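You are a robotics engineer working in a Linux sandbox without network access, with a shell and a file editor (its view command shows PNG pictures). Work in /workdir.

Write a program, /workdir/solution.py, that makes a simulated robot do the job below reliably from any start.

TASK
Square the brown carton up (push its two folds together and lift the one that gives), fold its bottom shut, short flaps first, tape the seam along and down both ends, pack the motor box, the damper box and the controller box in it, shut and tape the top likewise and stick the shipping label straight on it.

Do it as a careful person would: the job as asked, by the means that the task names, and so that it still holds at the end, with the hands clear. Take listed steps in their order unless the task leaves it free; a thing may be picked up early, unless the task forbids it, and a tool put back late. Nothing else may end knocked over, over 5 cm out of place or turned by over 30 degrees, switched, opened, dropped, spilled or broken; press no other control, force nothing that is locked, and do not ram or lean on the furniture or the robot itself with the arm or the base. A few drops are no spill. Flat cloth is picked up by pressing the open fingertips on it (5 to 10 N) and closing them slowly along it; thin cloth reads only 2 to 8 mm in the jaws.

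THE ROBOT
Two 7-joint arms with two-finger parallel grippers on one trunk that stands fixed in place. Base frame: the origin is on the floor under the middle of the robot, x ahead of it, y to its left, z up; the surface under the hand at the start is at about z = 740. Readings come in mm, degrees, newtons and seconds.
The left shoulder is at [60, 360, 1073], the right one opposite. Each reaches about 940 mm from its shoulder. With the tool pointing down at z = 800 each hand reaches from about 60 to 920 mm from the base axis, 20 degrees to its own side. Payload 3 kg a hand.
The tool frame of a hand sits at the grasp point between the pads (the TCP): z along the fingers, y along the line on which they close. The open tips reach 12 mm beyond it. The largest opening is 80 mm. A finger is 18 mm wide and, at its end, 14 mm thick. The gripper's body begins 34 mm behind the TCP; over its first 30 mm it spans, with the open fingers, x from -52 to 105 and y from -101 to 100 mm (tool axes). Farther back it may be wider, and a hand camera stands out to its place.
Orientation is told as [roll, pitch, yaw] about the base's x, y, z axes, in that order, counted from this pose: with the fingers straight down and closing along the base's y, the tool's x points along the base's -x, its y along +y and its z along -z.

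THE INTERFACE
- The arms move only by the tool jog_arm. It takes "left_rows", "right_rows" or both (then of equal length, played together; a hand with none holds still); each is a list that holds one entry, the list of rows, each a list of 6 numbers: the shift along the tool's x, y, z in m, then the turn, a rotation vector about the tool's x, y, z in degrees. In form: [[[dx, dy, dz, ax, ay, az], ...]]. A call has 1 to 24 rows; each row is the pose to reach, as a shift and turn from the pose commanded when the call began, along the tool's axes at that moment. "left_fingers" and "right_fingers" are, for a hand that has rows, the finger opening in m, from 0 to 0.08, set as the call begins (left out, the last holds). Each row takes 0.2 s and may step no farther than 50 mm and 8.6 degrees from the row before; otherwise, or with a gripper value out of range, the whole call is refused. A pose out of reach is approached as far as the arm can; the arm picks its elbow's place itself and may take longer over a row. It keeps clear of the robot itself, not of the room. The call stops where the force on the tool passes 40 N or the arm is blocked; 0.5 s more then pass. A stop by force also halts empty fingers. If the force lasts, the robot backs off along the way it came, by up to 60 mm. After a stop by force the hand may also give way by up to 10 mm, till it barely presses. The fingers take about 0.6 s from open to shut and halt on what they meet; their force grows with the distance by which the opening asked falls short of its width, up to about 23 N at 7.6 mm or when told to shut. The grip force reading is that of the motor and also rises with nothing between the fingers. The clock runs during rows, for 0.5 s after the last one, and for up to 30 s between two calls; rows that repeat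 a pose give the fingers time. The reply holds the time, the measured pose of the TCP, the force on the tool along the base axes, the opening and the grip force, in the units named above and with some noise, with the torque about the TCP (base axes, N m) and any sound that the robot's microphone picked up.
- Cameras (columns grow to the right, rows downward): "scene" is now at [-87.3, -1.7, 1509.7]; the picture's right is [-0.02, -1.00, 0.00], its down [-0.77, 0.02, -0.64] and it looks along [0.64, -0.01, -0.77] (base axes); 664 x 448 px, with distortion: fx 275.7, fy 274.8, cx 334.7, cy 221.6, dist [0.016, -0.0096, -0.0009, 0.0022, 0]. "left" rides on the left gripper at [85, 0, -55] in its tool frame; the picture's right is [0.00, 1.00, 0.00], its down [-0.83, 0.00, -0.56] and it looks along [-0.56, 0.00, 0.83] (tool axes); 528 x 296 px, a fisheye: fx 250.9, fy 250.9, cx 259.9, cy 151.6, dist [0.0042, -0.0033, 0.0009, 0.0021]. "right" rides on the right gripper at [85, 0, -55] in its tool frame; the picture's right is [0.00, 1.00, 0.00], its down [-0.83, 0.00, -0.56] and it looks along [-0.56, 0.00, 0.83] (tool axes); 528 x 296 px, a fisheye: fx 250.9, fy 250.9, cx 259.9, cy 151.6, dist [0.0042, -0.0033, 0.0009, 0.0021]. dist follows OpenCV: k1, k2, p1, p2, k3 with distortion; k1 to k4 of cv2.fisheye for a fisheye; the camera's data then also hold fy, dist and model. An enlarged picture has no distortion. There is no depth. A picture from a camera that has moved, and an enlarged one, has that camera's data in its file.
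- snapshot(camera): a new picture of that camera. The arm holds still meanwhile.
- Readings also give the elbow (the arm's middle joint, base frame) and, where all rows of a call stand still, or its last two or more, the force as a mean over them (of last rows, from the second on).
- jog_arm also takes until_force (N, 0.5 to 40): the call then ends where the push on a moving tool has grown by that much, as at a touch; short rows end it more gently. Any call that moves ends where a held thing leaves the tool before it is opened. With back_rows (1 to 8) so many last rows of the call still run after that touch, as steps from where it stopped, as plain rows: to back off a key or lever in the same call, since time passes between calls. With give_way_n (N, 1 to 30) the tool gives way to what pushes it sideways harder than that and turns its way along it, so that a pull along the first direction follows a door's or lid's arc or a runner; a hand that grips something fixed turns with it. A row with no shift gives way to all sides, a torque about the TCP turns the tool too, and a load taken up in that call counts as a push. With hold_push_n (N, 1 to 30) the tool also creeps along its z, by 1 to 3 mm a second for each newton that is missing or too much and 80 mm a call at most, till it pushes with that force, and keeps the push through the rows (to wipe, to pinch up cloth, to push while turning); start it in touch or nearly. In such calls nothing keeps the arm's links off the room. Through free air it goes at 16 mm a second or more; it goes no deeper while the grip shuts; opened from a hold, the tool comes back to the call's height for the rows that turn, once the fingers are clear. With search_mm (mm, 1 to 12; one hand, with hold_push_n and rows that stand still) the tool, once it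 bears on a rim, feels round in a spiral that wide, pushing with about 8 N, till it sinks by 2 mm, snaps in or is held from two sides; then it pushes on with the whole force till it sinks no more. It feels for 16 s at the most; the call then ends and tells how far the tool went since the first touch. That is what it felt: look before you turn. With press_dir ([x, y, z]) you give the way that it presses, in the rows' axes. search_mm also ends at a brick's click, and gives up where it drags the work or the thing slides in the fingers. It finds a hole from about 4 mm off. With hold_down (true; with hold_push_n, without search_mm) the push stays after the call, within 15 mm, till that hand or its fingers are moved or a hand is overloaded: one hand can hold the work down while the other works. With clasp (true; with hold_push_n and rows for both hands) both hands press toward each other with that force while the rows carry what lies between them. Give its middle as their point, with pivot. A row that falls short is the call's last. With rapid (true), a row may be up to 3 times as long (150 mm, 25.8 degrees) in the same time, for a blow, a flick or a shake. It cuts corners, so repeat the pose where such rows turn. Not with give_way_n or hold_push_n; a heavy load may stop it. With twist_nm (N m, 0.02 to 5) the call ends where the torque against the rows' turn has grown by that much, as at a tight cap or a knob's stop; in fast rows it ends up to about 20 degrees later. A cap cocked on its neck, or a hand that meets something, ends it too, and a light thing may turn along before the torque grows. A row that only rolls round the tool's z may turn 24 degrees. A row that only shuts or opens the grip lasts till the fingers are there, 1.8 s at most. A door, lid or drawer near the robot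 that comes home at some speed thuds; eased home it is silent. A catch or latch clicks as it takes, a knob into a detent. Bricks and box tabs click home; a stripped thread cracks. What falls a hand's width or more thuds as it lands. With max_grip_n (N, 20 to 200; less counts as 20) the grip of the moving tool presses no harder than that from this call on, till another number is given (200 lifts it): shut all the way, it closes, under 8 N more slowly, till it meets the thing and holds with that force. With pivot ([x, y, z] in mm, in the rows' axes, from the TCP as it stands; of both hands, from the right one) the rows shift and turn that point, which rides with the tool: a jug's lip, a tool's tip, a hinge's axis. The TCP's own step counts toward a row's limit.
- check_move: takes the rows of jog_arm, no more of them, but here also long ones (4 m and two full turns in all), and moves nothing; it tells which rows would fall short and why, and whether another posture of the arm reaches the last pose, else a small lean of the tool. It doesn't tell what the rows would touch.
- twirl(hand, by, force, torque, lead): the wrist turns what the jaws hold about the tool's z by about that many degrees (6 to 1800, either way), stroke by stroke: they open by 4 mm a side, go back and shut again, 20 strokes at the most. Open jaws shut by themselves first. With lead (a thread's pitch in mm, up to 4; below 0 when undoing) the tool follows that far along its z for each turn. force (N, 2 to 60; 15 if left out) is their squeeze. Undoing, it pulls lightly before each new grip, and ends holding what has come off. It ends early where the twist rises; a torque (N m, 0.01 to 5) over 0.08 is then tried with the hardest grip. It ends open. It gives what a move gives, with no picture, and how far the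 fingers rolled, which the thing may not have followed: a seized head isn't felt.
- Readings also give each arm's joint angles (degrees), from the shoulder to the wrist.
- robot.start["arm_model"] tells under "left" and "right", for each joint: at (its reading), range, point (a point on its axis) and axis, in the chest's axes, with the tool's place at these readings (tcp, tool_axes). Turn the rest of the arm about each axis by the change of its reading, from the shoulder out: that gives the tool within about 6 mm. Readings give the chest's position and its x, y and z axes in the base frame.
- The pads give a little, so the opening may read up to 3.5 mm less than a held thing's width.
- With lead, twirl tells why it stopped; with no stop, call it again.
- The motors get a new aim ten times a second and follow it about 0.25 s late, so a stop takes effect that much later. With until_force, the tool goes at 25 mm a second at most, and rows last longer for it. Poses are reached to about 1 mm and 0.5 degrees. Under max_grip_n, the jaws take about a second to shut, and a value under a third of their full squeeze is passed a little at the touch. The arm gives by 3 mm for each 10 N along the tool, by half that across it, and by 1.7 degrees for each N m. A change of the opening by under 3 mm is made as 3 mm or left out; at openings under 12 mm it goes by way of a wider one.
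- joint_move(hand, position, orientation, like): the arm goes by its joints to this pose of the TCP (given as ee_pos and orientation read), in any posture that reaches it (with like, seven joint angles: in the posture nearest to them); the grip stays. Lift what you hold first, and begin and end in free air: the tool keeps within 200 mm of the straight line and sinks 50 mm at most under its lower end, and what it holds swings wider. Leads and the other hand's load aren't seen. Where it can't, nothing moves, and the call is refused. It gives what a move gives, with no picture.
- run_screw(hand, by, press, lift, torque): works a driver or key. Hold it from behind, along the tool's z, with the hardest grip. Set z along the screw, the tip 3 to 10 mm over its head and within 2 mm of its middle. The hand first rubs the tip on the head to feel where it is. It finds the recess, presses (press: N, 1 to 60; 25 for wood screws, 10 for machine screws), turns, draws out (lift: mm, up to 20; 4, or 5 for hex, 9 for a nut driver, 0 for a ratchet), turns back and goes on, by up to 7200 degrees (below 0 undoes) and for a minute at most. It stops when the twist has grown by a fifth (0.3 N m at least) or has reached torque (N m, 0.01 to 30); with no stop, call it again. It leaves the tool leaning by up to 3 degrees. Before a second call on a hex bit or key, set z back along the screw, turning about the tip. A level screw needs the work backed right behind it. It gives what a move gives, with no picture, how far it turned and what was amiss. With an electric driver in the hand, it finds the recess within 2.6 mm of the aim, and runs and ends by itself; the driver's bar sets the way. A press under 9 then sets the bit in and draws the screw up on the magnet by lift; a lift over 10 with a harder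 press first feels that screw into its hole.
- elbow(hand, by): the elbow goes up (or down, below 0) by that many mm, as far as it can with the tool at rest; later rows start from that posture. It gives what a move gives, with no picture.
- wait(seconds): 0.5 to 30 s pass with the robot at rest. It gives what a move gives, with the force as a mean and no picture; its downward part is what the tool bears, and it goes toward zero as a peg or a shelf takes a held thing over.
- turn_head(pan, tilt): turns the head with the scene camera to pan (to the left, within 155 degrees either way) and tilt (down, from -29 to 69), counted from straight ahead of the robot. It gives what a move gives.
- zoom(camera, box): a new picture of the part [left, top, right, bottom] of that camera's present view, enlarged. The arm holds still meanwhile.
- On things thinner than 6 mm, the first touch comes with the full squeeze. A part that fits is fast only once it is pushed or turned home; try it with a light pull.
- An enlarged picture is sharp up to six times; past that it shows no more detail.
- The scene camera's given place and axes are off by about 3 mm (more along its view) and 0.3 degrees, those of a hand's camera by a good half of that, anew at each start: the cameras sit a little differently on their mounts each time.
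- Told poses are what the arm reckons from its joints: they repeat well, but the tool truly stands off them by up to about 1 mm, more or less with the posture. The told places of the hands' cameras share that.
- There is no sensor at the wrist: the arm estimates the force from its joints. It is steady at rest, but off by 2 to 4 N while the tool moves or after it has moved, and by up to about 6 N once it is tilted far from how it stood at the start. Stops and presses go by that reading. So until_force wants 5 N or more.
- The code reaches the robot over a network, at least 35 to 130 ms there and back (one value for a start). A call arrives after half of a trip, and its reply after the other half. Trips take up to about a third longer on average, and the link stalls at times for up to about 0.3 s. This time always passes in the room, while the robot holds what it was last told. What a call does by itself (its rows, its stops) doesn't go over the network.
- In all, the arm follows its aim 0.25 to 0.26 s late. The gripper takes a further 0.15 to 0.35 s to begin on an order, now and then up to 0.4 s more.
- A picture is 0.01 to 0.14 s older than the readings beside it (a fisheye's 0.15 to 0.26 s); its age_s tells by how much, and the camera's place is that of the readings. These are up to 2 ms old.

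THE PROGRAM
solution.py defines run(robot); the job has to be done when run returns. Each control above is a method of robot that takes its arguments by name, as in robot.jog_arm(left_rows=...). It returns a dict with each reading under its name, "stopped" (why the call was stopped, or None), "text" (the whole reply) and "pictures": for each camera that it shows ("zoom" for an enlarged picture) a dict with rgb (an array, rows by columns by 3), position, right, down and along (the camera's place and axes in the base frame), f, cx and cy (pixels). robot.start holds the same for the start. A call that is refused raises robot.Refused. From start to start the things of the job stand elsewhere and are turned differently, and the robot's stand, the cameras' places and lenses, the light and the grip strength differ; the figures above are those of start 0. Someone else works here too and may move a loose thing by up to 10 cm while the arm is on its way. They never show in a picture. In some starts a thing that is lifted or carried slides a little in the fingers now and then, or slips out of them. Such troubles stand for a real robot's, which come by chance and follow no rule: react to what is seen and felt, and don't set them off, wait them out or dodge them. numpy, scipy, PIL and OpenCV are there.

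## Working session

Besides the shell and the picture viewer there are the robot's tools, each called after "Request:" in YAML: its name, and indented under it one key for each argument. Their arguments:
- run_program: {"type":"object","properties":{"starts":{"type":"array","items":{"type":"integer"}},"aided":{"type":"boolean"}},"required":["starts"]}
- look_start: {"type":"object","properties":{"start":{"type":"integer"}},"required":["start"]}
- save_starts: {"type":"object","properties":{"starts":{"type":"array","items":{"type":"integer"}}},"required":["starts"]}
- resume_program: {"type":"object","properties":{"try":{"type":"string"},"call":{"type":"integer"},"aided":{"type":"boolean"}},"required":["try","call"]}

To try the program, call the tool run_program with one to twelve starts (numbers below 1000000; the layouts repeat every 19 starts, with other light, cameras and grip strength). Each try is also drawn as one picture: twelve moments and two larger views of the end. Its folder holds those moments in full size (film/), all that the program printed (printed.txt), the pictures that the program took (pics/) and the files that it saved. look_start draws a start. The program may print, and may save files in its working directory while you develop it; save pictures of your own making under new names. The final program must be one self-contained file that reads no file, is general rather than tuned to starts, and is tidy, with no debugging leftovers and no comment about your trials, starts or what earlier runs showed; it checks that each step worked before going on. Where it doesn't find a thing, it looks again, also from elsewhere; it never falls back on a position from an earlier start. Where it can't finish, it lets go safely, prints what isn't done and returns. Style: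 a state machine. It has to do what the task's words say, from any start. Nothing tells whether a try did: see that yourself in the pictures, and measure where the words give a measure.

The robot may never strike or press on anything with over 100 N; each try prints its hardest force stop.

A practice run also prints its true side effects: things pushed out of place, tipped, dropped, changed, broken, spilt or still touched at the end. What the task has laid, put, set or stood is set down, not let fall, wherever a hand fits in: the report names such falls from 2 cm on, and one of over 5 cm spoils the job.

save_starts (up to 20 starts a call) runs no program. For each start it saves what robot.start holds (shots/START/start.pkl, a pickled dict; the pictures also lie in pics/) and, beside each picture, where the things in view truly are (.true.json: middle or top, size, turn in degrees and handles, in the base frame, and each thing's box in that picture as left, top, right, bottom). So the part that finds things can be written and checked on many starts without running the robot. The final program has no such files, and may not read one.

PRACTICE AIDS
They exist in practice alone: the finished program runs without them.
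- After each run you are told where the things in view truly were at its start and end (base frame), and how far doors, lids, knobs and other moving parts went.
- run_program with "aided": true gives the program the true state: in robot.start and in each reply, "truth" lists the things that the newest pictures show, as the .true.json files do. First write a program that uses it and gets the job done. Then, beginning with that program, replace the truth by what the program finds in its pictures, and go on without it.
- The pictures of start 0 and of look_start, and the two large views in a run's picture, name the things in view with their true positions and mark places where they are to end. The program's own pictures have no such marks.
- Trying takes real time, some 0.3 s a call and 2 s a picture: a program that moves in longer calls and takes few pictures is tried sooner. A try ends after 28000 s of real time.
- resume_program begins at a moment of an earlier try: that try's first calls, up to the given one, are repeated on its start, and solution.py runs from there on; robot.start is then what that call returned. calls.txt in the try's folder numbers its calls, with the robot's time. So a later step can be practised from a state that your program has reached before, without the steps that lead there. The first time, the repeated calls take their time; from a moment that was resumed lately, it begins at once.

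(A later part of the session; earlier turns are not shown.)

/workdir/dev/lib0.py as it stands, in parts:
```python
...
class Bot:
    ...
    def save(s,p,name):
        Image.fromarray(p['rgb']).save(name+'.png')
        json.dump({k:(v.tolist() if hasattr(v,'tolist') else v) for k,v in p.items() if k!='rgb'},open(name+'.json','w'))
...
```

Request:
run_program:
  starts: [180,176,185,171,172,173,174,175,177,178]

```text
start 180: the program ran to its end; ended at 1152 s after 499 calls; force stops 1, the hardest at 40 N; side effects: none; picture: runs/114_start180/film.png
truly, at the start (base frame, mm): brown carton middle [638.0, -94.0, 742.0], turned -77.0 degrees; motor box middle [510.0, 64.0, 765.0], turned 148.0 degrees; brown carton inside top [594.0, -104.0, 818.0], turned -77.0 degrees; damper box middle [456.0, 223.0, 757.0], turned -165.0 degrees; controller box middle [604.0, 165.0, 755.0], turned 85.0 degrees; shipping label middle [713.0, 153.0, 815.0], turned -97.0 degrees; brown carton back bottom flap middle [585.0, -260.0, 751.0], turned to 0.0 degrees (shut 90.0, open 0.0); brown carton back wall middle [671.0, -240.0, 751.0], turned to 178.0 degrees (shut 90.0, open 0.0); label feeder middle [738.0, 150.0, 777.0], turned -97.0 degrees; red tape gun middle [596.0, -459.0, 769.0], turned 31.0 degrees; landing cloth middle [545.0, 389.0, 760.0], its own corners [[571.0, 489.0, 741.0], [606.0, 409.0, 756.0], [576.0, 338.0, 782.0], [428.0, 425.0, 741.0]], 23% lying open; brown carton front bottom flap middle [551.0, -114.0, 742.0], turned to 0.0 degrees (shut 90.0, open 0.0); brown carton left bottom flap middle [547.0, -79.0, 748.0], turned to 0.0 degrees (shut 90.0, open 0.0); brown carton back top flap middle [758.0, -220.0, 751.0],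 turned to 0.0 degrees (shut 90.0, open 0.0); brown carton left wall middle [630.0, -60.0, 748.0], turned to 2.0 degrees (shut 90.0, open 0.0); brown carton left top flap middle [713.0, -41.0, 748.0], turned to 0.0 degrees (shut 90.0, open 0.0)
truly, at the end (base frame, mm): brown carton middle [595.0, -163.0, 792.0], turned -145.0 degrees; motor box middle [523.0, -64.0, 768.0], turned -145.0 degrees; brown carton inside top [551.0, -100.0, 748.0], turned -145.0 degrees; damper box middle [562.0, -118.0, 761.0], turned -146.0 degrees; controller box middle [533.0, -77.0, 808.0], turned 125.0 degrees; shipping label middle [526.0, -70.0, 845.0], turned 125.0 degrees; spare motor middle [495.0, 630.0, 763.0], turned -90.0 degrees; lens filter tin middle [495.0, 725.0, 761.0], turned -90.0 degrees; red tape gun middle [599.0, -455.0, 769.0], turned 31.0 degrees; wind meter middle [600.0, 678.0, 760.0], turned -90.0 degrees; spare battery middle [495.0, 820.0, 762.0], turned -90.0 degrees; landing cloth middle [545.0, 389.0, 760.0], its own corners [[571.0, 489.0, 741.0], [606.0, 409.0, 756.0], [576.0, 338.0, 782.0], [428.0, 425.0, 741.0]], 23% lying open; spare battery middle [600.0, 773.0, 762.0], turned -90.0 degrees
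truly, parts that move: brown carton back bottom flap turns from 90 (shut) to 0 (open) degrees: 0 at the start, -2.3 to 90.4 on the way, 90 at the end; brown carton back wall turns from 90 (shut) to 0 (open) degrees: 178 at the start, 45 to 178 on the way, 92.5 at the end; brown carton front bottom flap turns from 90 (shut) to 0 (open) degrees: 0 at the start, 0 to 90.4 on the way, 90 at the end; brown carton left bottom flap turns from 90 (shut) to 0 (open) degrees: 0 at the start, 0 to 157.2 on the way, 89.7 at the end; brown carton back top flap turns from 90 (shut) to 0 (open) degrees: 0 at the start, -79.9 to 90.4 on the way, 90.4 at the end; brown carton left wall turns from 90 (shut) to 0 (open) degrees: 2 at the start, 2 to 135 on the way, 87.5 at the end; brown carton left top flap turns from 90 (shut) to 0 (open) degrees: 0 at the start, 0 to 158.1 on the way, 92.3 at the end; brown carton right bottom flap turns from 90 (shut) to 0 (open) degrees: -0 at the start, -0 to 156 on the way, 89.8 at the end
rub_label: stopped in row 3 (left hand): the force on the tool passed its limit at 40 N (the readings are from after the stop); the commanded pose is now the measured one
All done.

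start 176: the program ran to its end; ended at 1064 s after 458 calls; force stops 0; side effects: none; picture: runs/114_start176/film.png
truly, at the start (base frame, mm): brown carton middle [605.0, -264.0, 742.0], turned -85.0 degrees; motor box middle [489.0, -48.0, 765.0], turned 121.0 degrees; brown carton inside top [561.0, -268.0, 818.0], turned -85.0 degrees; damper box middle [478.0, 47.0, 757.0], turned 40.0 degrees; controller box middle [583.0, 98.0, 755.0], turned 84.0 degrees; shipping label middle [697.0, -33.0, 815.0], turned -106.0 degrees; brown carton back bottom flap middle [529.0, -421.0, 751.0], turned to 0.0 degrees (shut 90.0, open 0.0); brown carton front bottom flap middle [517.0, -272.0, 742.0], turned to 0.0 degrees (shut 90.0, open 0.0); brown carton left bottom flap middle [518.0, -236.0, 748.0], turned to 0.0 degrees (shut 90.0, open 0.0); landing cloth middle [545.0, 239.0, 760.0], its own corners [[571.0, 339.0, 741.0], [606.0, 260.0, 756.0], [576.0, 188.0, 782.0], [428.0, 276.0, 741.0]], 23% lying open; brown carton back wall middle [618.0, -414.0, 751.0], turned to 178.0 degrees (shut 90.0, open 0.0); brown carton left wall middle [603.0, -229.0, 748.0], turned to 2.0 degrees (shut 90.0, open 0.0); brown carton back top flap middle [706.0, -406.0, 751.0], turned to 0.0 degrees (shut 90.0, open 0.0); label feeder middle [723.0, -40.0, 777.0], turned -106.0 degrees; brown carton front top flap middle [694.0, -257.0, 742.0], turned to 0.0 degrees (shut 90.0, open 0.0); brown carton left top flap middle [687.0, -222.0, 748.0], turned to 0.0 degrees (shut 90.0, open 0.0)
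truly, at the end (base frame, mm): brown carton middle [570.0, -288.0, 792.0], turned -150.0 degrees; motor box middle [509.0, -183.0, 768.0], turned -152.0 degrees; brown carton inside top [532.0, -221.0, 748.0], turned -150.0 degrees; damper box middle [541.0, -238.0, 761.0], turned 28.0 degrees; controller box middle [519.0, -198.0, 808.0], turned -60.0 degrees; shipping label middle [511.0, -194.0, 845.0], turned 120.0 degrees; brown carton right top flap middle [464.0, -258.0, 838.0], turned to 91.7 degrees (shut 90.0, open 0.0); lens filter tin middle [495.0, 575.0, 761.0], turned -90.0 degrees; spare battery middle [495.0, 670.0, 762.0], turned -90.0 degrees; brown carton front top flap middle [551.0, -255.0, 843.0], turned to 90.3 degrees (shut 90.0, open 0.0); brown carton right wall middle [432.0, -278.0, 792.0], turned to 87.5 degrees (shut 90.0, open 0.0); spare motor middle [495.0, 480.0, 763.0], turned -90.0 degrees; spare battery middle [600.0, 623.0, 762.0], turned -90.0 degrees; brown carton back top flap middle [507.0, -191.0, 843.0], turned to 90.3 degrees (shut 90.0, open 0.0); wind meter middle [600.0, 528.0, 760.0], turned -90.0 degrees; red tape gun middle [607.0, -652.0, 769.0], turned 13.0 degrees
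truly, parts that move: brown carton back bottom flap turns from 90 (shut) to 0 (open) degrees: 0 at the start, -2 to 90.4 on the way, 90 at the end; brown carton front bottom flap turns from 90 (shut) to 0 (open) degrees: 0 at the start, 0 to 90.3 on the way, 90 at the end; brown carton left bottom flap turns from 90 (shut) to 0 (open) degrees: 0 at the start, 0 to 154.2 on the way, 89.7 at the end; brown carton back wall turns from 90 (shut) to 0 (open) degrees: 178 at the start, 45 to 178 on the way, 92.5 at the end; brown carton left wall turns from 90 (shut) to 0 (open) degrees: 2 at the start, 2 to 135 on the way, 87.5 at the end; brown carton back top flap turns from 90 (shut) to 0 (open) degrees: 0 at the start, -79.8 to 90.4 on the way, 90.3 at the end; brown carton front top flap turns from 90 (shut) to 0 (open) degrees: 0 at the start, -81.2 to 90.4 on the way, 90.3 at the end; brown carton left top flap turns from 90 (shut) to 0 (open) degrees: 0 at the start, 0 to 159.2 on the way, 93.3 at the end
All done.

start 185: the program ran to its end; ended at 1081 s after 460 calls; force stops 2, the hardest at 46 N; side effects: none; picture: runs/114_start185/film.png
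truly, at the start (base frame, mm): brown carton middle [591.0, -304.0, 742.0], turned -75.0 degrees; motor box middle [571.0, -37.0, 765.0], turned -41.0 degrees; brown carton inside top [548.0, -315.0, 818.0], turned -75.0 degrees; damper box middle [616.0, 75.0, 757.0], turned -177.0 degrees; controller box middle [723.0, -76.0, 755.0], turned 121.0 degrees; shipping label middle [796.0, 60.0, 815.0], turned -65.0 degrees; brown carton front bottom flap middle [505.0, -326.0, 742.0], turned to 0.0 degrees (shut 90.0, open 0.0); brown carton left bottom flap middle [500.0, -291.0, 748.0], turned to 0.0 degrees (shut 90.0, open 0.0); brown carton back bottom flap middle [543.0, -471.0, 751.0], turned to 0.0 degrees (shut 90.0, open 0.0); brown carton left wall middle [582.0, -270.0, 748.0], turned to 2.0 degrees (shut 90.0, open 0.0); brown carton back wall middle [629.0, -449.0, 751.0], turned to 178.0 degrees (shut 90.0, open 0.0); brown carton left top flap middle [664.0, -248.0, 748.0], turned to 0.0 degrees (shut 90.0, open 0.0); brown carton front top flap middle [677.0, -281.0, 742.0], turned to 0.0 degrees (shut 90.0, open 0.0); landing cloth middle [645.0, 239.0, 760.0], its own corners [[671.0, 339.0, 741.0], [706.0, 260.0, 756.0], [676.0, 188.0, 782.0], [528.0, 276.0, 741.0]], 23% lying open; brown carton back top flap middle [715.0, -426.0, 751.0], turned to 0.0 degrees (shut 90.0, open 0.0); label feeder middle [820.0, 71.0, 777.0], turned -65.0 degrees
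truly, at the end (base frame, mm): brown carton middle [651.0, -358.0, 792.0], turned -170.0 degrees; motor box middle [628.0, -239.0, 768.0], turned 10.0 degrees; brown carton inside top [637.0, -282.0, 748.0], turned -170.0 degrees; damper box middle [648.0, -301.0, 778.0], turned 7.0 degrees; controller box middle [646.0, -342.0, 788.0], turned 100.0 degrees; shipping label middle [622.0, -250.0, 845.0], turned 100.0 degrees; brown carton right top flap middle [561.0, -295.0, 838.0], turned to 92.1 degrees (shut 90.0, open 0.0); brown carton front top flap middle [644.0, -320.0, 843.0], turned to 90.2 degrees (shut 90.0, open 0.0); brown carton right wall middle [524.0, -303.0, 792.0], turned to 87.5 degrees (shut 90.0, open 0.0); lens filter tin middle [595.0, 575.0, 761.0], turned -90.0 degrees; spare battery middle [595.0, 670.0, 762.0], turned -90.0 degrees; brown carton back top flap middle [624.0, -246.0, 843.0], turned to 90.3 degrees (shut 90.0, open 0.0); spare motor middle [595.0, 480.0, 763.0], turned -90.0 degrees
truly, parts that move: brown carton front bottom flap turns from 90 (shut) to 0 (open) degrees: 0 at the start, 0 to 90.4 on the way, 90 at the end; brown carton left bottom flap turns from 90 (shut) to 0 (open) degrees: 0 at the start, 0 to 158.5 on the way, 89.9 at the end; brown carton back bottom flap turns from 90 (shut) to 0 (open) degrees: 0 at the start, -2.1 to 90.4 on the way, 90 at the end; brown carton left wall turns from 90 (shut) to 0 (open) degrees: 2 at the start, 2 to 135 on the way, 87.5 at the end; brown carton back wall turns from 90 (shut) to 0 (open) degrees: 178 at the start, 45 to 178 on the way, 92.5 at the end; brown carton left top flap turns from 90 (shut) to 0 (open) degrees: 0 at the start, 0 to 159.5 on the way,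 93.4 at the end; brown carton front top flap turns from 90 (shut) to 0 (open) degrees: 0 at the start, -80.8 to 90.5 on the way, 90.2 at the end; brown carton back top flap turns from 90 (shut) to 0 (open) degrees: 0 at the start, -79.3 to 90.4 on the way, 90.3 at the end
pack: stopped in row 11 (right hand): the force on the tool passed its limit at 46 N (the readings are from after the stop); the commanded pose is now the measured one
pack: stopped in row 11 (right hand): the force on the tool passed its limit at 44 N (the readings are from after the stop); the commanded pose is now the measured one
All done.

start 171: the program ran to its end; ended at 1165 s after 499 calls; force stops 1, the hardest at 40 N; side effects: none; picture: runs/114_start171/film.png
truly, at the start (base frame, mm): brown carton middle [576.0, -64.0, 742.0], turned -103.0 degrees; motor box middle [430.0, 62.0, 765.0], turned 165.0 degrees; brown carton inside top [532.0, -54.0, 818.0], turned -103.0 degrees; damper box middle [417.0, 157.0, 757.0], turned -59.0 degrees; controller box middle [529.0, 243.0, 755.0], turned 60.0 degrees; shipping label middle [680.0, 153.0, 815.0], turned -53.0 degrees; brown carton back top flap middle [630.0, -230.0, 751.0], turned to 0.0 degrees (shut 90.0, open 0.0); brown carton back wall middle [543.0, -210.0, 751.0], turned to 178.0 degrees (shut 90.0, open 0.0); label feeder middle [701.0, 168.0, 777.0], turned -53.0 degrees; landing cloth middle [495.0, 389.0, 760.0], its own corners [[521.0, 489.0, 741.0], [556.0, 410.0, 756.0], [526.0, 338.0, 782.0], [378.0, 426.0, 741.0]], 23% lying open; red tape gun middle [554.0, -462.0, 769.0], turned 14.0 degrees; brown carton back bottom flap middle [456.0, -190.0, 751.0], turned to 0.0 degrees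 (shut 90.0, open 0.0); carton leaflet middle [846.0, -156.0, 873.0], turned -85.0 degrees; brown carton front top flap middle [663.0, -83.0, 742.0], turned to 0.0 degrees (shut 90.0, open 0.0); brown carton left top flap middle [666.0, -48.0, 748.0], turned to 0.0 degrees (shut 90.0, open 0.0); brown carton left wall middle [584.0, -30.0, 748.0], turned to 2.0 degrees (shut 90.0, open 0.0)
truly, at the end (base frame, mm): brown carton middle [589.0, -181.0, 792.0], turned -145.0 degrees; motor box middle [518.0, -87.0, 768.0], turned 125.0 degrees; brown carton inside top [545.0, -118.0, 748.0], turned -145.0 degrees; damper box middle [556.0, -142.0, 761.0], turned -146.0 degrees; controller box middle [527.0, -100.0, 808.0], turned -55.0 degrees; shipping label middle [514.0, -96.0, 845.0], turned 126.0 degrees; spare motor middle [445.0, 630.0, 763.0], turned -90.0 degrees; lens filter tin middle [445.0, 725.0, 761.0], turned -90.0 degrees; red tape gun middle [556.0, -458.0, 769.0], turned 13.0 degrees; wind meter middle [550.0, 678.0, 760.0], turned -90.0 degrees; spare battery middle [445.0, 820.0, 762.0], turned -90.0 degrees; spare battery middle [550.0, 773.0, 762.0], turned -90.0 degrees; landing cloth middle [495.0, 389.0, 760.0], its own corners [[521.0, 489.0, 741.0], [556.0, 410.0, 756.0], [526.0, 338.0, 782.0], [378.0, 426.0, 741.0]], 23% lying open; brown carton right top flap middle [481.0, -161.0, 837.0], turned to 93.9 degrees (shut 90.0, open 0.0)
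truly, parts that move: brown carton back top flap turns from 90 (shut) to 0 (open) degrees: 0 at the start, -79.6 to 90.4 on the way, 90.3 at the end; brown carton back wall turns from 90 (shut) to 0 (open) degrees: 178 at the start, 45 to 178 on the way, 92.5 at the end; brown carton back bottom flap turns from 90 (shut) to 0 (open) degrees: 0 at the start, -2.3 to 90.4 on the way, 90 at the end; brown carton front top flap turns from 90 (shut) to 0 (open) degrees: 0 at the start, -80.3 to 90.4 on the way, 90.2 at the end; brown carton left top flap turns from 90 (shut) to 0 (open) degrees: 0 at the start, 0 to 157.7 on the way, 92.2 at the end; brown carton left wall turns from 90 (shut) to 0 (open) degrees: 2 at the start, 2 to 135 on the way, 87.5 at the end; brown carton right bottom flap turns from 90 (shut) to 0 (open) degrees: -0 at the start, -0 to 159 on the way, 90.2 at the end; brown carton front bottom flap turns from 90 (shut) to 0 (open) degrees: 0 at the start, 0 to 90.4 on the way, 90 at the end
pack: stopped in row 1 (right hand): the held thing left the tool; the commanded pose is now the measured one
pack: stopped in row 7 (right hand): the held thing left the tool; the commanded pose is now the measured one
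fold_short_flaps: stopped in row 13 (right hand): the force on the tool passed its limit at 40 N (the readings are from after the stop); the commanded pose is now the measured one
All done.

start 172: the program ran to its end; ended at 1089 s after 470 calls; force stops 1, the hardest at 40 N; side effects: none; picture: runs/114_start172/film.png
truly, at the start (base frame, mm): brown carton middle [431.0, -106.0, 742.0], turned -86.0 degrees; motor box middle [466.0, 61.0, 765.0], turned -87.0 degrees; brown carton inside top [387.0, -109.0, 818.0], turned -86.0 degrees; damper box middle [433.0, 173.0, 757.0], turned -52.0 degrees; controller box middle [552.0, 187.0, 755.0], turned 121.0 degrees; shipping label middle [674.0, 153.0, 815.0], turned -73.0 degrees; landing cloth middle [495.0, 389.0, 760.0], its own corners [[521.0, 489.0, 741.0], [556.0, 410.0, 756.0], [526.0, 338.0, 782.0], [378.0, 426.0, 741.0]], 23% lying open; brown carton back top flap middle [529.0, -250.0, 751.0], turned to 0.0 degrees (shut 90.0, open 0.0); brown carton back wall middle [440.0, -256.0, 751.0], turned to 178.0 degrees (shut 90.0, open 0.0); label feeder middle [699.0, 161.0, 777.0], turned -73.0 degrees; brown carton back bottom flap middle [352.0, -261.0, 751.0], turned to 0.0 degrees (shut 90.0, open 0.0); brown carton front top flap middle [520.0, -101.0, 742.0], turned to 0.0 degrees (shut 90.0, open 0.0); brown carton left top flap middle [514.0, -66.0, 748.0], turned to 0.0 degrees (shut 90.0, open 0.0); red tape gun middle [592.0, -467.0, 769.0], turned 3.0 degrees; brown carton left wall middle [429.0, -71.0, 748.0], turned to 2.0 degrees (shut 90.0, open 0.0); carton leaflet middle [793.0, -153.0, 873.0], turned -96.0 degrees
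truly, at the end (base frame, mm): brown carton middle [545.0, -205.0, 792.0], turned -147.0 degrees; motor box middle [476.0, -103.0, 768.0], turned -57.0 degrees; brown carton inside top [503.0, -141.0, 748.0], turned -147.0 degrees; damper box middle [511.0, -156.0, 761.0], turned 33.0 degrees; controller box middle [486.0, -117.0, 808.0], turned -57.0 degrees; shipping label middle [478.0, -111.0, 845.0], turned 123.0 degrees; spare motor middle [445.0, 630.0, 763.0], turned -90.0 degrees; lens filter tin middle [445.0, 725.0, 761.0], turned -90.0 degrees; red tape gun middle [598.0, -472.0, 769.0], turned 2.0 degrees; wind meter middle [550.0, 678.0, 760.0], turned -90.0 degrees; spare battery middle [445.0, 820.0, 762.0], turned -90.0 degrees; brown carton right top flap middle [438.0, -182.0, 838.0], turned to 91.8 degrees (shut 90.0, open 0.0); spare battery middle [550.0, 773.0, 762.0], turned -90.0 degrees; landing cloth middle [495.0, 389.0, 760.0], its own corners [[521.0, 489.0, 741.0], [556.0, 410.0, 756.0], [526.0, 338.0, 782.0], [378.0, 426.0, 741.0]], 23% lying open; brown carton front top flap middle [524.0, -173.0, 843.0], turned to 90.2 degrees (shut 90.0, open 0.0); brown carton right wall middle [407.0, -204.0, 792.0], turned to 87.5 degrees (shut 90.0, open 0.0)
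truly, parts that move: brown carton back top flap turns from 90 (shut) to 0 (open) degrees: 0 at the start, -80.6 to 90.4 on the way, 90.3 at the end; brown carton back wall turns from 90 (shut) to 0 (open) degrees: 178 at the start, 45 to 178 on the way, 92.5 at the end; brown carton back bottom flap turns from 90 (shut) to 0 (open) degrees: 0 at the start, -2.2 to 90.3 on the way, 90 at the end; brown carton front top flap turns from 90 (shut) to 0 (open) degrees: 0 at the start, -80.2 to 90.4 on the way, 90.2 at the end; brown carton left top flap turns from 90 (shut) to 0 (open) degrees: 0 at the start, 0 to 158.3 on the way, 92.8 at the end; brown carton left wall turns from 90 (shut) to 0 (open) degrees: 2 at the start, 2 to 135 on the way, 87.5 at the end; brown carton front bottom flap turns from 90 (shut) to 0 (open) degrees: 0 at the start, 0 to 90.4 on the way, 90 at the end; brown carton left bottom flap turns from 90 (shut) to 0 (open) degrees: 0 at the start, 0 to 160.3 on the way, 90.7 at the end
clear_table: stopped in row 9 (right hand): the held thing left the tool; the commanded pose is now the measured one
slide_carton: stopped in row 3 (right hand): the force on the tool passed its limit at 40 N (the readings are from after the stop); the commanded pose is now the measured one
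All done.

start 173: the program ran to its end; ended at 1057 s after 458 calls; force stops 0; side effects: none; picture: runs/114_start173/film.png
truly, at the start (base frame, mm): brown carton middle [423.0, -188.0, 742.0], turned -91.0 degrees; motor box middle [383.0, -15.0, 765.0], turned -86.0 degrees; brown carton inside top [379.0, -188.0, 818.0], turned -91.0 degrees; damper box middle [543.0, -23.0, 757.0], turned 125.0 degrees; controller box middle [412.0, 149.0, 755.0], turned 49.0 degrees; shipping label middle [595.0, 102.0, 815.0], turned -96.0 degrees; label feeder middle [621.0, 100.0, 777.0], turned -96.0 degrees; brown carton back top flap middle [509.0, -340.0, 751.0], turned to 0.0 degrees (shut 90.0, open 0.0); brown carton back wall middle [421.0, -338.0, 751.0], turned to 178.0 degrees (shut 90.0, open 0.0); brown carton back bottom flap middle [332.0, -337.0, 751.0], turned to 0.0 degrees (shut 90.0, open 0.0); brown carton front top flap middle [512.0, -190.0, 742.0], turned to 0.0 degrees (shut 90.0, open 0.0); brown carton left top flap middle [509.0, -155.0, 748.0], turned to 0.0 degrees (shut 90.0, open 0.0); brown carton left wall middle [424.0, -153.0, 748.0], turned to 2.0 degrees (shut 90.0, open 0.0); landing cloth middle [445.0, 289.0, 760.0], its own corners [[471.0, 389.0, 741.0], [506.0, 310.0, 756.0], [476.0, 238.0, 782.0], [328.0, 326.0, 741.0]], 23% lying open; brown carton front bottom flap middle [335.0, -187.0, 742.0], turned to 0.0 degrees (shut 90.0, open 0.0); brown carton left bottom flap middle [339.0, -152.0, 748.0], turned to 0.0 degrees (shut 90.0, open 0.0)
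truly, at the end (base frame, mm): brown carton middle [592.0, -289.0, 792.0], turned -150.0 degrees; motor box middle [531.0, -188.0, 768.0], turned 119.0 degrees; brown carton inside top [554.0, -222.0, 748.0], turned -150.0 degrees; damper box middle [564.0, -244.0, 761.0], turned 29.0 degrees; controller box middle [540.0, -203.0, 808.0], turned 120.0 degrees; shipping label middle [535.0, -199.0, 845.0], turned 120.0 degrees; lens filter tin middle [395.0, 625.0, 761.0], turned -90.0 degrees; spare motor middle [395.0, 530.0, 763.0], turned -90.0 degrees; brown carton right top flap middle [486.0, -258.0, 839.0], turned to 90.8 degrees (shut 90.0, open 0.0); wind meter middle [500.0, 578.0, 760.0], turned -90.0 degrees; spare battery middle [395.0, 720.0, 762.0], turned -90.0 degrees; red tape gun middle [518.0, -584.0, 769.0], turned 10.0 degrees; spare battery middle [500.0, 673.0, 762.0], turned -90.0 degrees; brown carton right wall middle [454.0, -279.0, 792.0], turned to 87.5 degrees (shut 90.0, open 0.0); brown carton front top flap middle [573.0, -255.0, 843.0], turned to 90.2 degrees (shut 90.0, open 0.0); brown carton back top flap middle [529.0, -191.0, 843.0], turned to 90.3 degrees (shut 90.0, open 0.0)
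truly, parts that move: brown carton back top flap turns from 90 (shut) to 0 (open) degrees: 0 at the start, -79.6 to 90.4 on the way, 90.3 at the end; brown carton back wall turns from 90 (shut) to 0 (open) degrees: 178 at the start, 45 to 178 on the way, 92.5 at the end; brown carton back bottom flap turns from 90 (shut) to 0 (open) degrees: 0 at the start, -2 to 90.4 on the way, 90 at the end; brown carton front top flap turns from 90 (shut) to 0 (open) degrees: 0 at the start, -81 to 90.4 on the way, 90.2 at the end; brown carton left top flap turns from 90 (shut) to 0 (open) degrees: 0 at the start, 0 to 160.6 on the way, 94.2 at the end; brown carton left wall turns from 90 (shut) to 0 (open) degrees: 2 at the start, 2 to 135 on the way, 87.5 at the end; brown carton front bottom flap turns from 90 (shut) to 0 (open) degrees: 0 at the start, 0 to 90.4 on the way, 90 at the end; brown carton left bottom flap turns from 90 (shut) to 0 (open) degrees: 0 at the start, 0 to 157.2 on the way, 89.7 at the end
tape: stopped in row 5 (right hand): the held thing left the tool; the commanded pose is now the measured one
All done.

start 174: the program ran to its end; ended at 1029 s after 450 calls; force stops 0; side effects: none; picture: runs/114_start174/film.png
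truly, at the start (base frame, mm): brown carton middle [587.0, -268.0, 742.0], turned -88.0 degrees; motor box middle [621.0, 96.0, 765.0], turned 26.0 degrees; brown carton inside top [543.0, -269.0, 818.0], turned -88.0 degrees; damper box middle [525.0, 32.0, 757.0], turned 79.0 degrees; controller box middle [577.0, -67.0, 755.0], turned 75.0 degrees; shipping label middle [754.0, 33.0, 815.0], turned -80.0 degrees; brown carton back bottom flap middle [503.0, -420.0, 751.0], turned to 0.0 degrees (shut 90.0, open 0.0); lens filter tin middle [545.0, 575.0, 761.0], turned -90.0 degrees; brown carton back wall middle [592.0, -418.0, 751.0], turned to 178.0 degrees (shut 90.0, open 0.0); spare motor middle [545.0, 480.0, 763.0], turned -90.0 degrees; spare battery middle [545.0, 670.0, 762.0], turned -90.0 degrees; brown carton front bottom flap middle [499.0, -270.0, 742.0], turned to 0.0 degrees (shut 90.0, open 0.0); brown carton back top flap middle [680.0, -415.0, 751.0], turned to 0.0 degrees (shut 90.0, open 0.0); brown carton left bottom flap middle [502.0, -235.0, 748.0], turned to 0.0 degrees (shut 90.0, open 0.0); spare battery middle [650.0, 623.0, 762.0], turned -90.0 degrees; wind meter middle [650.0, 528.0, 760.0], turned -90.0 degrees
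truly, at the end (base frame, mm): brown carton middle [617.0, -330.0, 792.0], turned -154.0 degrees; motor box middle [565.0, -224.0, 768.0], turned -154.0 degrees; brown carton inside top [584.0, -261.0, 748.0], turned -154.0 degrees; damper box middle [594.0, -286.0, 761.0], turned -155.0 degrees; controller box middle [574.0, -241.0, 808.0], turned -64.0 degrees; shipping label middle [567.0, -235.0, 845.0], turned 116.0 degrees; brown carton right top flap middle [514.0, -293.0, 838.0], turned to 91.1 degrees (shut 90.0, open 0.0); brown carton right wall middle [480.0, -311.0, 792.0], turned to 87.5 degrees (shut 90.0, open 0.0); brown carton front top flap middle [601.0, -296.0, 843.0], turned to 90.3 degrees (shut 90.0, open 0.0); lens filter tin middle [545.0, 575.0, 761.0], turned -90.0 degrees; spare battery middle [545.0, 670.0, 762.0], turned -90.0 degrees; brown carton back top flap middle [562.0, -229.0, 843.0], turned to 90.3 degrees (shut 90.0, open 0.0); spare motor middle [545.0, 480.0, 763.0], turned -90.0 degrees; spare battery middle [650.0, 623.0, 762.0], turned -90.0 degrees; brown carton left top flap middle [648.0, -232.0, 836.0], turned to 94.4 degrees (shut 90.0, open 0.0); wind meter middle [650.0, 528.0, 760.0], turned -90.0 degrees
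truly, parts that move: brown carton back bottom flap turns from 90 (shut) to 0 (open) degrees: 0 at the start, -2.1 to 90.3 on the way, 90 at the end; brown carton back wall turns from 90 (shut) to 0 (open) degrees: 178 at the start, 45 to 178 on the way, 92.5 at the end; brown carton front bottom flap turns from 90 (shut) to 0 (open) degrees: 0 at the start, 0 to 90.3 on the way, 90 at the end; brown carton back top flap turns from 90 (shut) to 0 (open) degrees: 0 at the start, -79.8 to 90.4 on the way, 90.3 at the end; brown carton left bottom flap turns from 90 (shut) to 0 (open) degrees: 0 at the start, 0 to 165 on the way, 93.6 at the end; brown carton left wall turns from 90 (shut) to 0 (open) degrees: 2 at the start, 2 to 135 on the way, 87.5 at the end; brown carton front top flap turns from 90 (shut) to 0 (open) degrees: 0 at the start, -80.2 to 90.4 on the way, 90.3 at the end; brown carton right bottom flap turns from 90 (shut) to 0 (open) degrees: -0 at the start, -0 to 150.1 on the way, 89.8 at the end
pack: the motor box is not in the hand
All done.

start 175: the program ran to its end; ended at 1038 s after 437 calls; force stops 0; side effects: none; picture: runs/114_start175/film.png
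truly, at the start (base frame, mm): brown carton middle [579.0, -89.0, 742.0], turned -70.0 degrees; motor box middle [551.0, 87.0, 765.0], turned -105.0 degrees; brown carton inside top [537.0, -105.0, 818.0], turned -70.0 degrees; damper box middle [463.0, 248.0, 757.0], turned -79.0 degrees; controller box middle [570.0, 234.0, 755.0], turned -155.0 degrees; shipping label middle [751.0, 125.0, 815.0], turned -87.0 degrees; brown carton back wall middle [630.0, -230.0, 751.0], turned to 178.0 degrees (shut 90.0, open 0.0); brown carton back bottom flap middle [546.0, -261.0, 751.0], turned to 0.0 degrees (shut 90.0, open 0.0); brown carton back top flap middle [714.0, -200.0, 751.0], turned to 0.0 degrees (shut 90.0, open 0.0); red tape gun middle [649.0, -423.0, 769.0], turned 12.0 degrees; landing cloth middle [545.0, 389.0, 760.0], its own corners [[571.0, 489.0, 741.0], [606.0, 410.0, 756.0], [576.0, 338.0, 782.0], [428.0, 426.0, 741.0]], 23% lying open; brown carton front bottom flap middle [495.0, -120.0, 742.0], turned to 0.0 degrees (shut 90.0, open 0.0); brown carton front top flap middle [663.0, -59.0, 742.0], turned to 0.0 degrees (shut 90.0, open 0.0); brown carton left wall middle [567.0, -56.0, 748.0], turned to 2.0 degrees (shut 90.0, open 0.0); brown carton left bottom flap middle [487.0, -85.0, 748.0], turned to 0.0 degrees (shut 90.0, open 0.0); brown carton left top flap middle [647.0, -27.0, 748.0], turned to 0.0 degrees (shut 90.0, open 0.0)
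truly, at the end (base frame, mm): brown carton middle [595.0, -143.0, 792.0], turned -145.0 degrees; motor box middle [524.0, -46.0, 768.0], turned -55.0 degrees; brown carton inside top [552.0, -80.0, 748.0], turned -145.0 degrees; damper box middle [563.0, -101.0, 761.0], turned 35.0 degrees; controller box middle [534.0, -60.0, 808.0], turned -56.0 degrees; shipping label middle [528.0, -57.0, 845.0], turned 125.0 degrees; spare motor middle [495.0, 630.0, 763.0], turned -90.0 degrees; lens filter tin middle [495.0, 725.0, 761.0], turned -90.0 degrees; wind meter middle [600.0, 678.0, 760.0], turned -90.0 degrees; spare battery middle [495.0, 820.0, 762.0], turned -90.0 degrees; red tape gun middle [651.0, -427.0, 769.0], turned 11.0 degrees; landing cloth middle [545.0, 389.0, 760.0], its own corners [[571.0, 489.0, 741.0], [606.0, 410.0, 756.0], [576.0, 338.0, 782.0], [428.0, 426.0, 741.0]], 23% lying open; spare battery middle [600.0, 773.0, 762.0], turned -90.0 degrees
truly, parts that move: brown carton back wall turns from 90 (shut) to 0 (open) degrees: 178 at the start, 45 to 178 on the way, 92.5 at the end; brown carton back bottom flap turns from 90 (shut) to 0 (open) degrees: 0 at the start, -2.3 to 90.4 on the way, 90 at the end; brown carton back top flap turns from 90 (shut) to 0 (open) degrees: 0 at the start, -79.8 to 90.4 on the way, 90.4 at the end; brown carton front bottom flap turns from 90 (shut) to 0 (open) degrees: 0 at the start, 0 to 90.4 on the way, 90 at the end; brown carton front top flap turns from 90 (shut) to 0 (open) degrees: 0 at the start, -80 to 90.4 on the way, 90.2 at the end; brown carton left wall turns from 90 (shut) to 0 (open) degrees: 2 at the start, 2 to 135 on the way, 87.5 at the end; brown carton left bottom flap turns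 from 90 (shut) to 0 (open) degrees: 0 at the start, 0 to 154.1 on the way, 89.7 at the end; brown carton left top flap turns from 90 (shut) to 0 (open) degrees: 0 at the start, 0 to 156.2 on the way, 91.5 at the end
All done.

start 177: the program ran to its end; ended at 983 s after 446 calls; force stops 0; side effects: none; picture: runs/114_start177/film.png
truly, at the start (base frame, mm): brown carton middle [763.0, -235.0, 742.0], turned -91.0 degrees; motor box middle [605.0, -23.0, 765.0], turned 107.0 degrees; brown carton inside top [718.0, -235.0, 818.0], turned -91.0 degrees; damper box middle [589.0, 74.0, 757.0], turned -15.0 degrees; controller box middle [708.0, -13.0, 755.0], turned 90.0 degrees; shipping label middle [832.0, -17.0, 815.0], turned -96.0 degrees; landing cloth middle [645.0, 239.0, 760.0], its own corners [[671.0, 339.0, 741.0], [706.0, 260.0, 756.0], [676.0, 188.0, 782.0], [528.0, 276.0, 741.0]], 23% lying open; brown carton back bottom flap middle [673.0, -384.0, 751.0], turned to 0.0 degrees (shut 90.0, open 0.0); brown carton back wall middle [762.0, -385.0, 751.0], turned to 178.0 degrees (shut 90.0, open 0.0); brown carton front bottom flap middle [674.0, -235.0, 742.0], turned to 0.0 degrees (shut 90.0, open 0.0); brown carton left bottom flap middle [678.0, -199.0, 748.0], turned to 0.0 degrees (shut 90.0, open 0.0); red tape gun middle [719.0, -633.0, 769.0], turned -6.0 degrees; brown carton left wall middle [763.0, -200.0, 748.0], turned to 2.0 degrees (shut 90.0, open 0.0); brown carton back top flap middle [850.0, -386.0, 751.0], turned to 0.0 degrees (shut 90.0, open 0.0); spare motor middle [595.0, 480.0, 763.0], turned -90.0 degrees; label feeder middle [858.0, -20.0, 777.0], turned -96.0 degrees
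truly, at the end (base frame, mm): brown carton middle [649.0, -356.0, 792.0], turned -170.0 degrees; motor box middle [625.0, -234.0, 768.0], turned -80.0 degrees; brown carton inside top [636.0, -280.0, 748.0], turned -170.0 degrees; damper box middle [637.0, -298.0, 761.0], turned -170.0 degrees; controller box middle [629.0, -252.0, 808.0], turned -80.0 degrees; shipping label middle [623.0, -245.0, 845.0], turned 100.0 degrees; brown carton right top flap middle [560.0, -292.0, 838.0], turned to 92.2 degrees (shut 90.0, open 0.0); brown carton front top flap middle [642.0, -318.0, 843.0], turned to 90.2 degrees (shut 90.0, open 0.0); brown carton right wall middle [522.0, -300.0, 792.0], turned to 87.5 degrees (shut 90.0, open 0.0); lens filter tin middle [595.0, 575.0, 761.0], turned -90.0 degrees; spare battery middle [595.0, 670.0, 762.0], turned -90.0 degrees; brown carton back top flap middle [623.0, -243.0, 843.0], turned to 90.3 degrees (shut 90.0, open 0.0); spare motor middle [595.0, 480.0, 763.0], turned -90.0 degrees
truly, parts that move: brown carton back bottom flap turns from 90 (shut) to 0 (open) degrees: 0 at the start, -2.1 to 90.4 on the way, 90 at the end; brown carton back wall turns from 90 (shut) to 0 (open) degrees: 178 at the start, 45 to 178 on the way, 92.5 at the end; brown carton front bottom flap turns from 90 (shut) to 0 (open) degrees: 0 at the start, 0 to 90.4 on the way, 90 at the end; brown carton left bottom flap turns from 90 (shut) to 0 (open) degrees: 0 at the start, 0 to 157.8 on the way, 89.7 at the end; brown carton left wall turns from 90 (shut) to 0 (open) degrees: 2 at the start, 2 to 135 on the way, 87.5 at the end; brown carton back top flap turns from 90 (shut) to 0 (open) degrees: 0 at the start, -80 to 90.4 on the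 way, 90.3 at the end; brown carton front top flap turns from 90 (shut) to 0 (open) degrees: 0 at the start, -80.2 to 90.4 on the way, 90.2 at the end; brown carton right bottom flap turns from 90 (shut) to 0 (open) degrees: -0 at the start, -0 to 157.6 on the way, 89.7 at the end
All done.

start 178: the program ran to its end; ended at 1128 s after 466 calls; force stops 0; side effects: none; picture: runs/114_start178/film.png
truly, at the start (base frame, mm): brown carton middle [513.0, -38.0, 742.0], turned -83.0 degrees; motor box middle [548.0, 139.0, 765.0], turned 103.0 degrees; brown carton inside top [468.0, -43.0, 818.0], turned -83.0 degrees; damper box middle [426.0, 315.0, 757.0], turned -177.0 degrees; controller box middle [436.0, 162.0, 755.0], turned -165.0 degrees; shipping label middle [637.0, 178.0, 815.0], turned -85.0 degrees; brown carton back wall middle [530.0, -187.0, 751.0], turned to 178.0 degrees (shut 90.0, open 0.0); brown carton back top flap middle [618.0, -177.0, 751.0], turned to 0.0 degrees (shut 90.0, open 0.0); brown carton front top flap middle [601.0, -28.0, 742.0], turned to 0.0 degrees (shut 90.0, open 0.0); brown carton left wall middle [509.0, -3.0, 748.0], turned to 2.0 degrees (shut 90.0, open 0.0); brown carton left top flap middle [593.0, 7.0, 748.0], turned to 0.0 degrees (shut 90.0, open 0.0); brown carton back bottom flap middle [441.0, -197.0, 751.0], turned to 0.0 degrees (shut 90.0, open 0.0); brown carton front bottom flap middle [424.0, -48.0, 742.0], turned to 0.0 degrees (shut 90.0, open 0.0); brown carton left bottom flap middle [424.0, -13.0, 748.0], turned to 0.0 degrees (shut 90.0, open 0.0); landing cloth middle [495.0, 439.0, 760.0], its own corners [[521.0, 539.0, 741.0], [556.0, 460.0, 756.0], [526.0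, 388.0, 782.0], [378.0, 476.0, 741.0]], 23% lying open; red tape gun middle [599.0, -371.0, 769.0], turned 4.0 degrees
truly, at the end (base frame, mm): brown carton middle [544.0, -146.0, 792.0], turned -146.0 degrees; motor box middle [476.0, -48.0, 768.0], turned -147.0 degrees; brown carton inside top [501.0, -82.0, 748.0], turned -146.0 degrees; damper box middle [512.0, -104.0, 761.0], turned 34.0 degrees; controller box middle [484.0, -61.0, 808.0], turned -57.0 degrees; shipping label middle [479.0, -57.0, 845.0], turned 124.0 degrees; spare motor middle [445.0, 680.0, 763.0], turned -90.0 degrees; lens filter tin middle [445.0, 775.0, 761.0], turned -90.0 degrees; landing cloth middle [495.0, 439.0, 760.0], its own corners [[521.0, 539.0, 741.0], [556.0, 460.0, 756.0], [526.0, 388.0, 782.0], [378.0, 476.0, 741.0]], 23% lying open; wind meter middle [550.0, 728.0, 760.0], turned -90.0 degrees; red tape gun middle [604.0, -381.0, 769.0], turned 3.0 degrees
truly, parts that move: brown carton back wall turns from 90 (shut) to 0 (open) degrees: 178 at the start, 45 to 178 on the way, 92.5 at the end; brown carton back top flap turns from 90 (shut) to 0 (open) degrees: 0 at the start, -80.1 to 90.4 on the way, 90.4 at the end; brown carton front top flap turns from 90 (shut) to 0 (open) degrees: 0 at the start, -80.9 to 90.4 on the way, 90.2 at the end; brown carton left wall turns from 90 (shut) to 0 (open) degrees: 2 at the start, 2 to 135 on the way, 87.5 at the end; brown carton left top flap turns from 90 (shut) to 0 (open) degrees: 0 at the start, 0 to 159.3 on the way, 93.5 at the end; brown carton back bottom flap turns from 90 (shut) to 0 (open) degrees: 0 at the start, -2.2 to 90.5 on the way, 90 at the end; brown carton front bottom flap turns from 90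 (shut) to 0 (open) degrees: 0 at the start, 0 to 90.4 on the way, 90 at the end; brown carton left bottom flap turns from 90 (shut) to 0 (open) degrees: 0 at the start, 0 to 154.3 on the way, 89.7 at the end
clear_table: the motor box is not in the hand
All done.
```

```bash
cd /workdir && python dev/proof.py 114 171 172 180 185 173
```

```text
(no output)
```

View /workdir/tmp/proof.png

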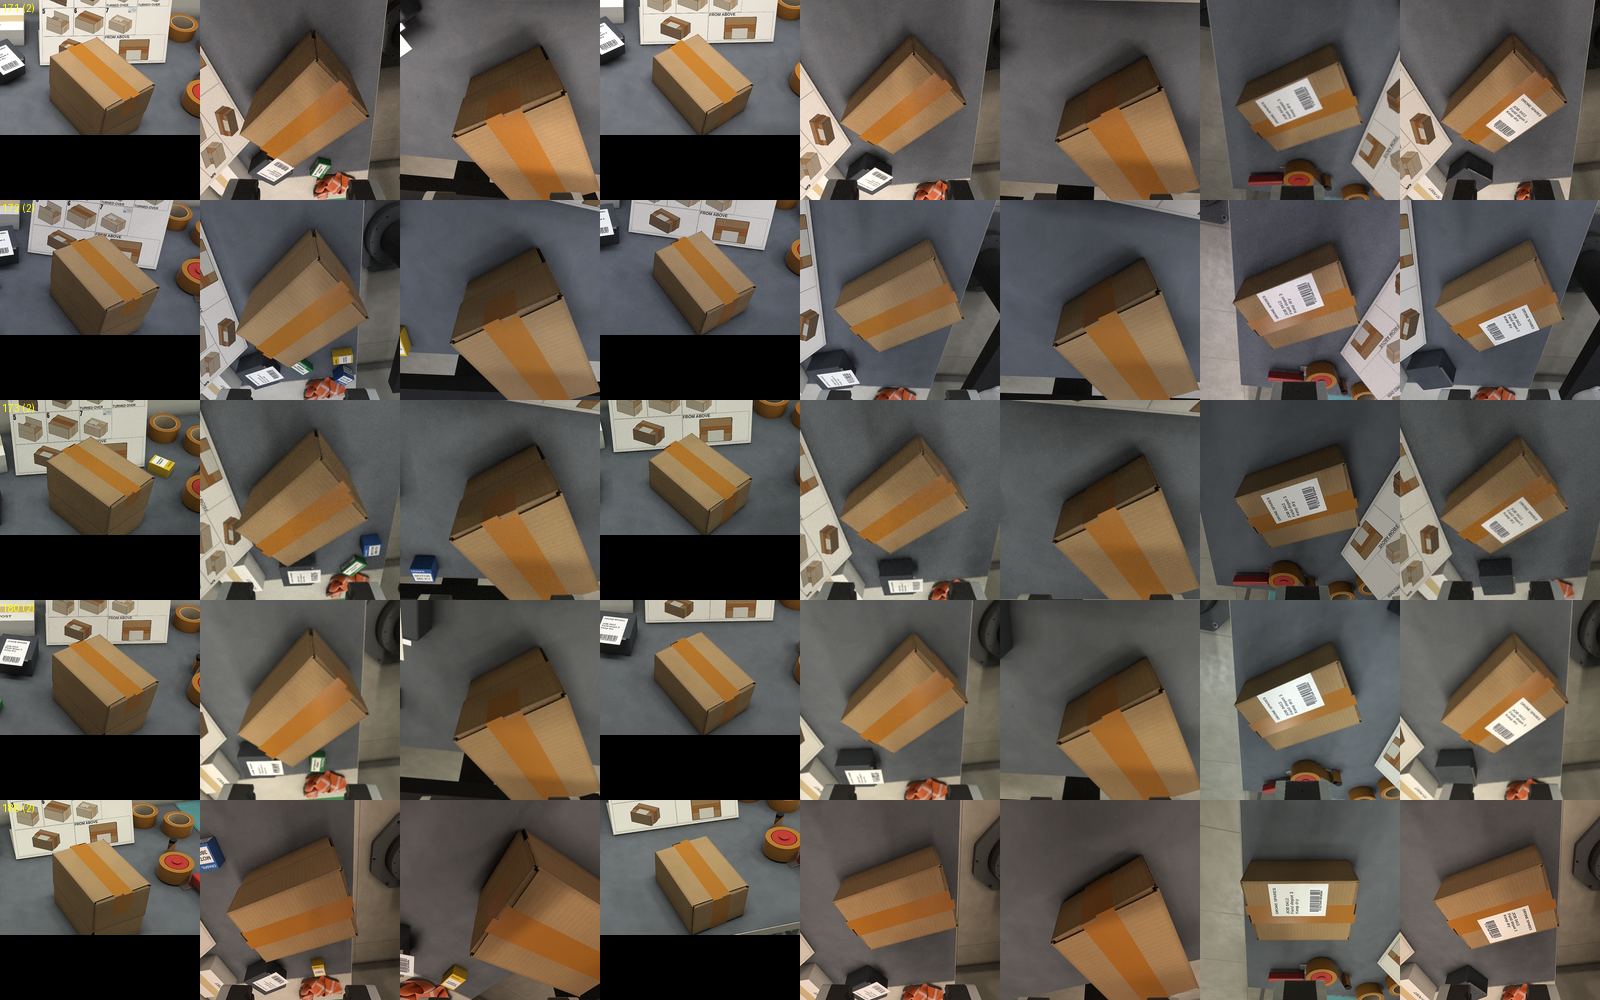

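```bash
cd /workdir && cat > dev/sheet.py <<'E'
"""python dev/sheet.py run_start first last [cols] -> tmp/a.png"""
import sys,glob
from PIL import Image,ImageDraw
d=glob.glob(f'/workdir/runs/{sys.argv[1]}')[0]; lo,hi=int(sys.argv[2]),int(sys.argv[3]); n=int(sys.argv[4]) if len(sys.argv)>4 else 6
f=[p for p in sorted(glob.glob(d+'/pics/*_zoom.png')) if lo<=int(p.split('/')[-1].split('_')[0])<=hi]
w=1560//n; S=Image.new('RGB',(w*n,w*((len(f)+n-1)//n)))
for i,p in enumerate(f):
    im=Image.open(p).convert('RGB'); im.thumbnail((w,w),Image.LANCZOS); ImageDraw.Draw(im).text((2,2),p.split('/')[-1][:3],fill='yellow'); S.paste(im,(i%n*w,i//n*w))
S.save('/workdir/tmp/a.png'); print(len(f))
E
ls runs/114_start185/pics | grep zoom.png | cut -c1-3 | tr '\n' ' '; sed -n 126,160p src/d_poses.py; grep -n "def see_packed" -A22 src/g_eyes.py
```

```text
004 008 009 013 017 033 049 050 063 064 089 090 106 107 122 123 136 137 150 151 154 203 204 207 209 222 223 236 237 248 249 253 269 270 275 288 291 292 296 308 311 312 324 325 337 338 351 352 365 366 378 379 390 391 403 404 407 450 451 454 456 460 482 483 508 509 def box_grip(box, lean=0, along=0, dip=10):
    return box.at(along, 0, box.base + box.height - dip), pitched(box.e, -lean)


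@dataclass(frozen=True)
class Berth:
    """Where a box goes in the carton, and the hold on it that keeps the hand off the walls."""
    across: float
    base: float
    sidestep: float
    hold: tuple


BERTHS = {"motor box": Berth(42, 5, 0, (30, -8, 7)),
          "damper box": Berth(-24, 7, -8, (18, 25, 4)),
          "controller box": Berth(25, 55, 0, (20, -5, 7))}


def packed_box(name, box, carton):
    x, y, _ = carton.at(0, BERTHS[name].across)
    return replace(box, x=x, y=y, yaw=carton.yaw + 90, base=BERTHS[name].base)


def packing_way(name, box, carton):
    """The right hand's way with a box: up, and round to over the carton."""
    hold = BERTHS[name].hold
    grip, goal = box_grip(box, *hold), box_grip(packed_box(name, box, carton), *hold)
    height = carton.at(up=carton.rim + FLAP + 16 + box.height)[2]
    lifted = shifted(grip, Z * (height - grip[0][2]))
    return [lifted] + swinging("right", lifted, (np.array([carton.x, carton.y, height]), goal[1]), grip)


def stuck_label(carton):
    return Label(*carton.at(0, 35)[:2], carton.yaw, carton.rim + 1.7)

285:def see_packed(name, views, carton):
286-    """Whether a few square centimetres of a box's colour show in the carton's mouth."""
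287-    mouth = carton.part(0, 0, LONG, SHORT, 0, carton.rim).solids()
288-    return any((opened(view.tinted(name), 3) * view.cover(mouth)).sum() > 300 * view.scale(carton.at(up=50)) ** 2
289-               for view in views)
290-
291-
292-class Eyes:
293-    """Takes enlarged pictures of places in the room."""
294-
295-    def __init__(self, robot, arms):
296-        self.robot, self.arms = robot, arms
297-        self.cameras = robot.start["pictures"]
298-        self.table_tints = {}
299-        self.scene_error = np.zeros(3)
300-
301-    def close_up(self, name, point, radius):
302-        camera = self.cameras[name]
303-        if name in HANDS:
304-            origin, axes = self.arms.pose(name)
305-            ray = CAMERA_AXES @ (axes.T @ (point - origin) - CAMERA_PLACE)
306-            pixel = unit(ray[:2]) * np.arccos(unit(ray)[2])
307-            reach = radius / np.linalg.norm(ray)
```

```bash
cd /workdir && python dev/sheet.py 114_start185 248 352 6; sed -n 225,300p runs/114_start185/calls.txt | awk '{printf "%s:%s:%s ", $1,$2,substr($4,1,3)}'
```

```text
19
225:550.9:jog 226:554.6:jog 227:555.6:jog 228:560.3:joi 229:563.2:joi 230:563.4:zoo 231:563.5:zoo 232:567.6:joi 233:570.1:joi 234:571.9:jog 235:572.0:zoo 236:574.0:jog 237:576.2:jog 238:578.1:jog 239:583.5:jog 240:586.4:jog 241:587.3:elb 242:589.7:jog 243:592.5:jog 244:594.8:jog 245:596.9:jog 246:600.7:joi 247:600.8:zoo 248:605.0:joi 249:608.0:joi 250:608.1:zoo 251:608.2:zoo 252:612.2:joi 253:616.4:joi 254:617.8:jog 255:617.9:zoo 256:619.7:jog 257:621.9:jog 258:624.1:jog 259:629.3:jog 260:630.5:elb 261:632.4:jog 262:635.6:jog 263:637.2:jog 264:638.9:jog 265:643.0:joi 266:643.1:zoo 267:647.6:joi 268:650.5:joi 269:650.6:zoo 270:650.8:zoo 271:654.0:joi 272:656.5:joi 273:658.9:jog 274:661.4:jog 275:665.3:jog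 276:668.9:wai 277:671.7:jog 278:673.2:jog 279:674.9:joi 280:677.1:joi 281:677.4:zoo 282:677.6:zoo 283:680.1:joi 284:683.4:joi 285:684.7:jog 286:687.3:jog 287:689.1:jog 288:693.5:jog 289:695.2:jog 290:696.6:jog 291:698.6:jog 292:700.8:joi 293:703.3:joi 294:703.4:zoo 295:703.5:zoo 296:707.3:joi 297:709.3:joi 298:711.5:jog 299:714.2:jog 300:717.4:jog 
```

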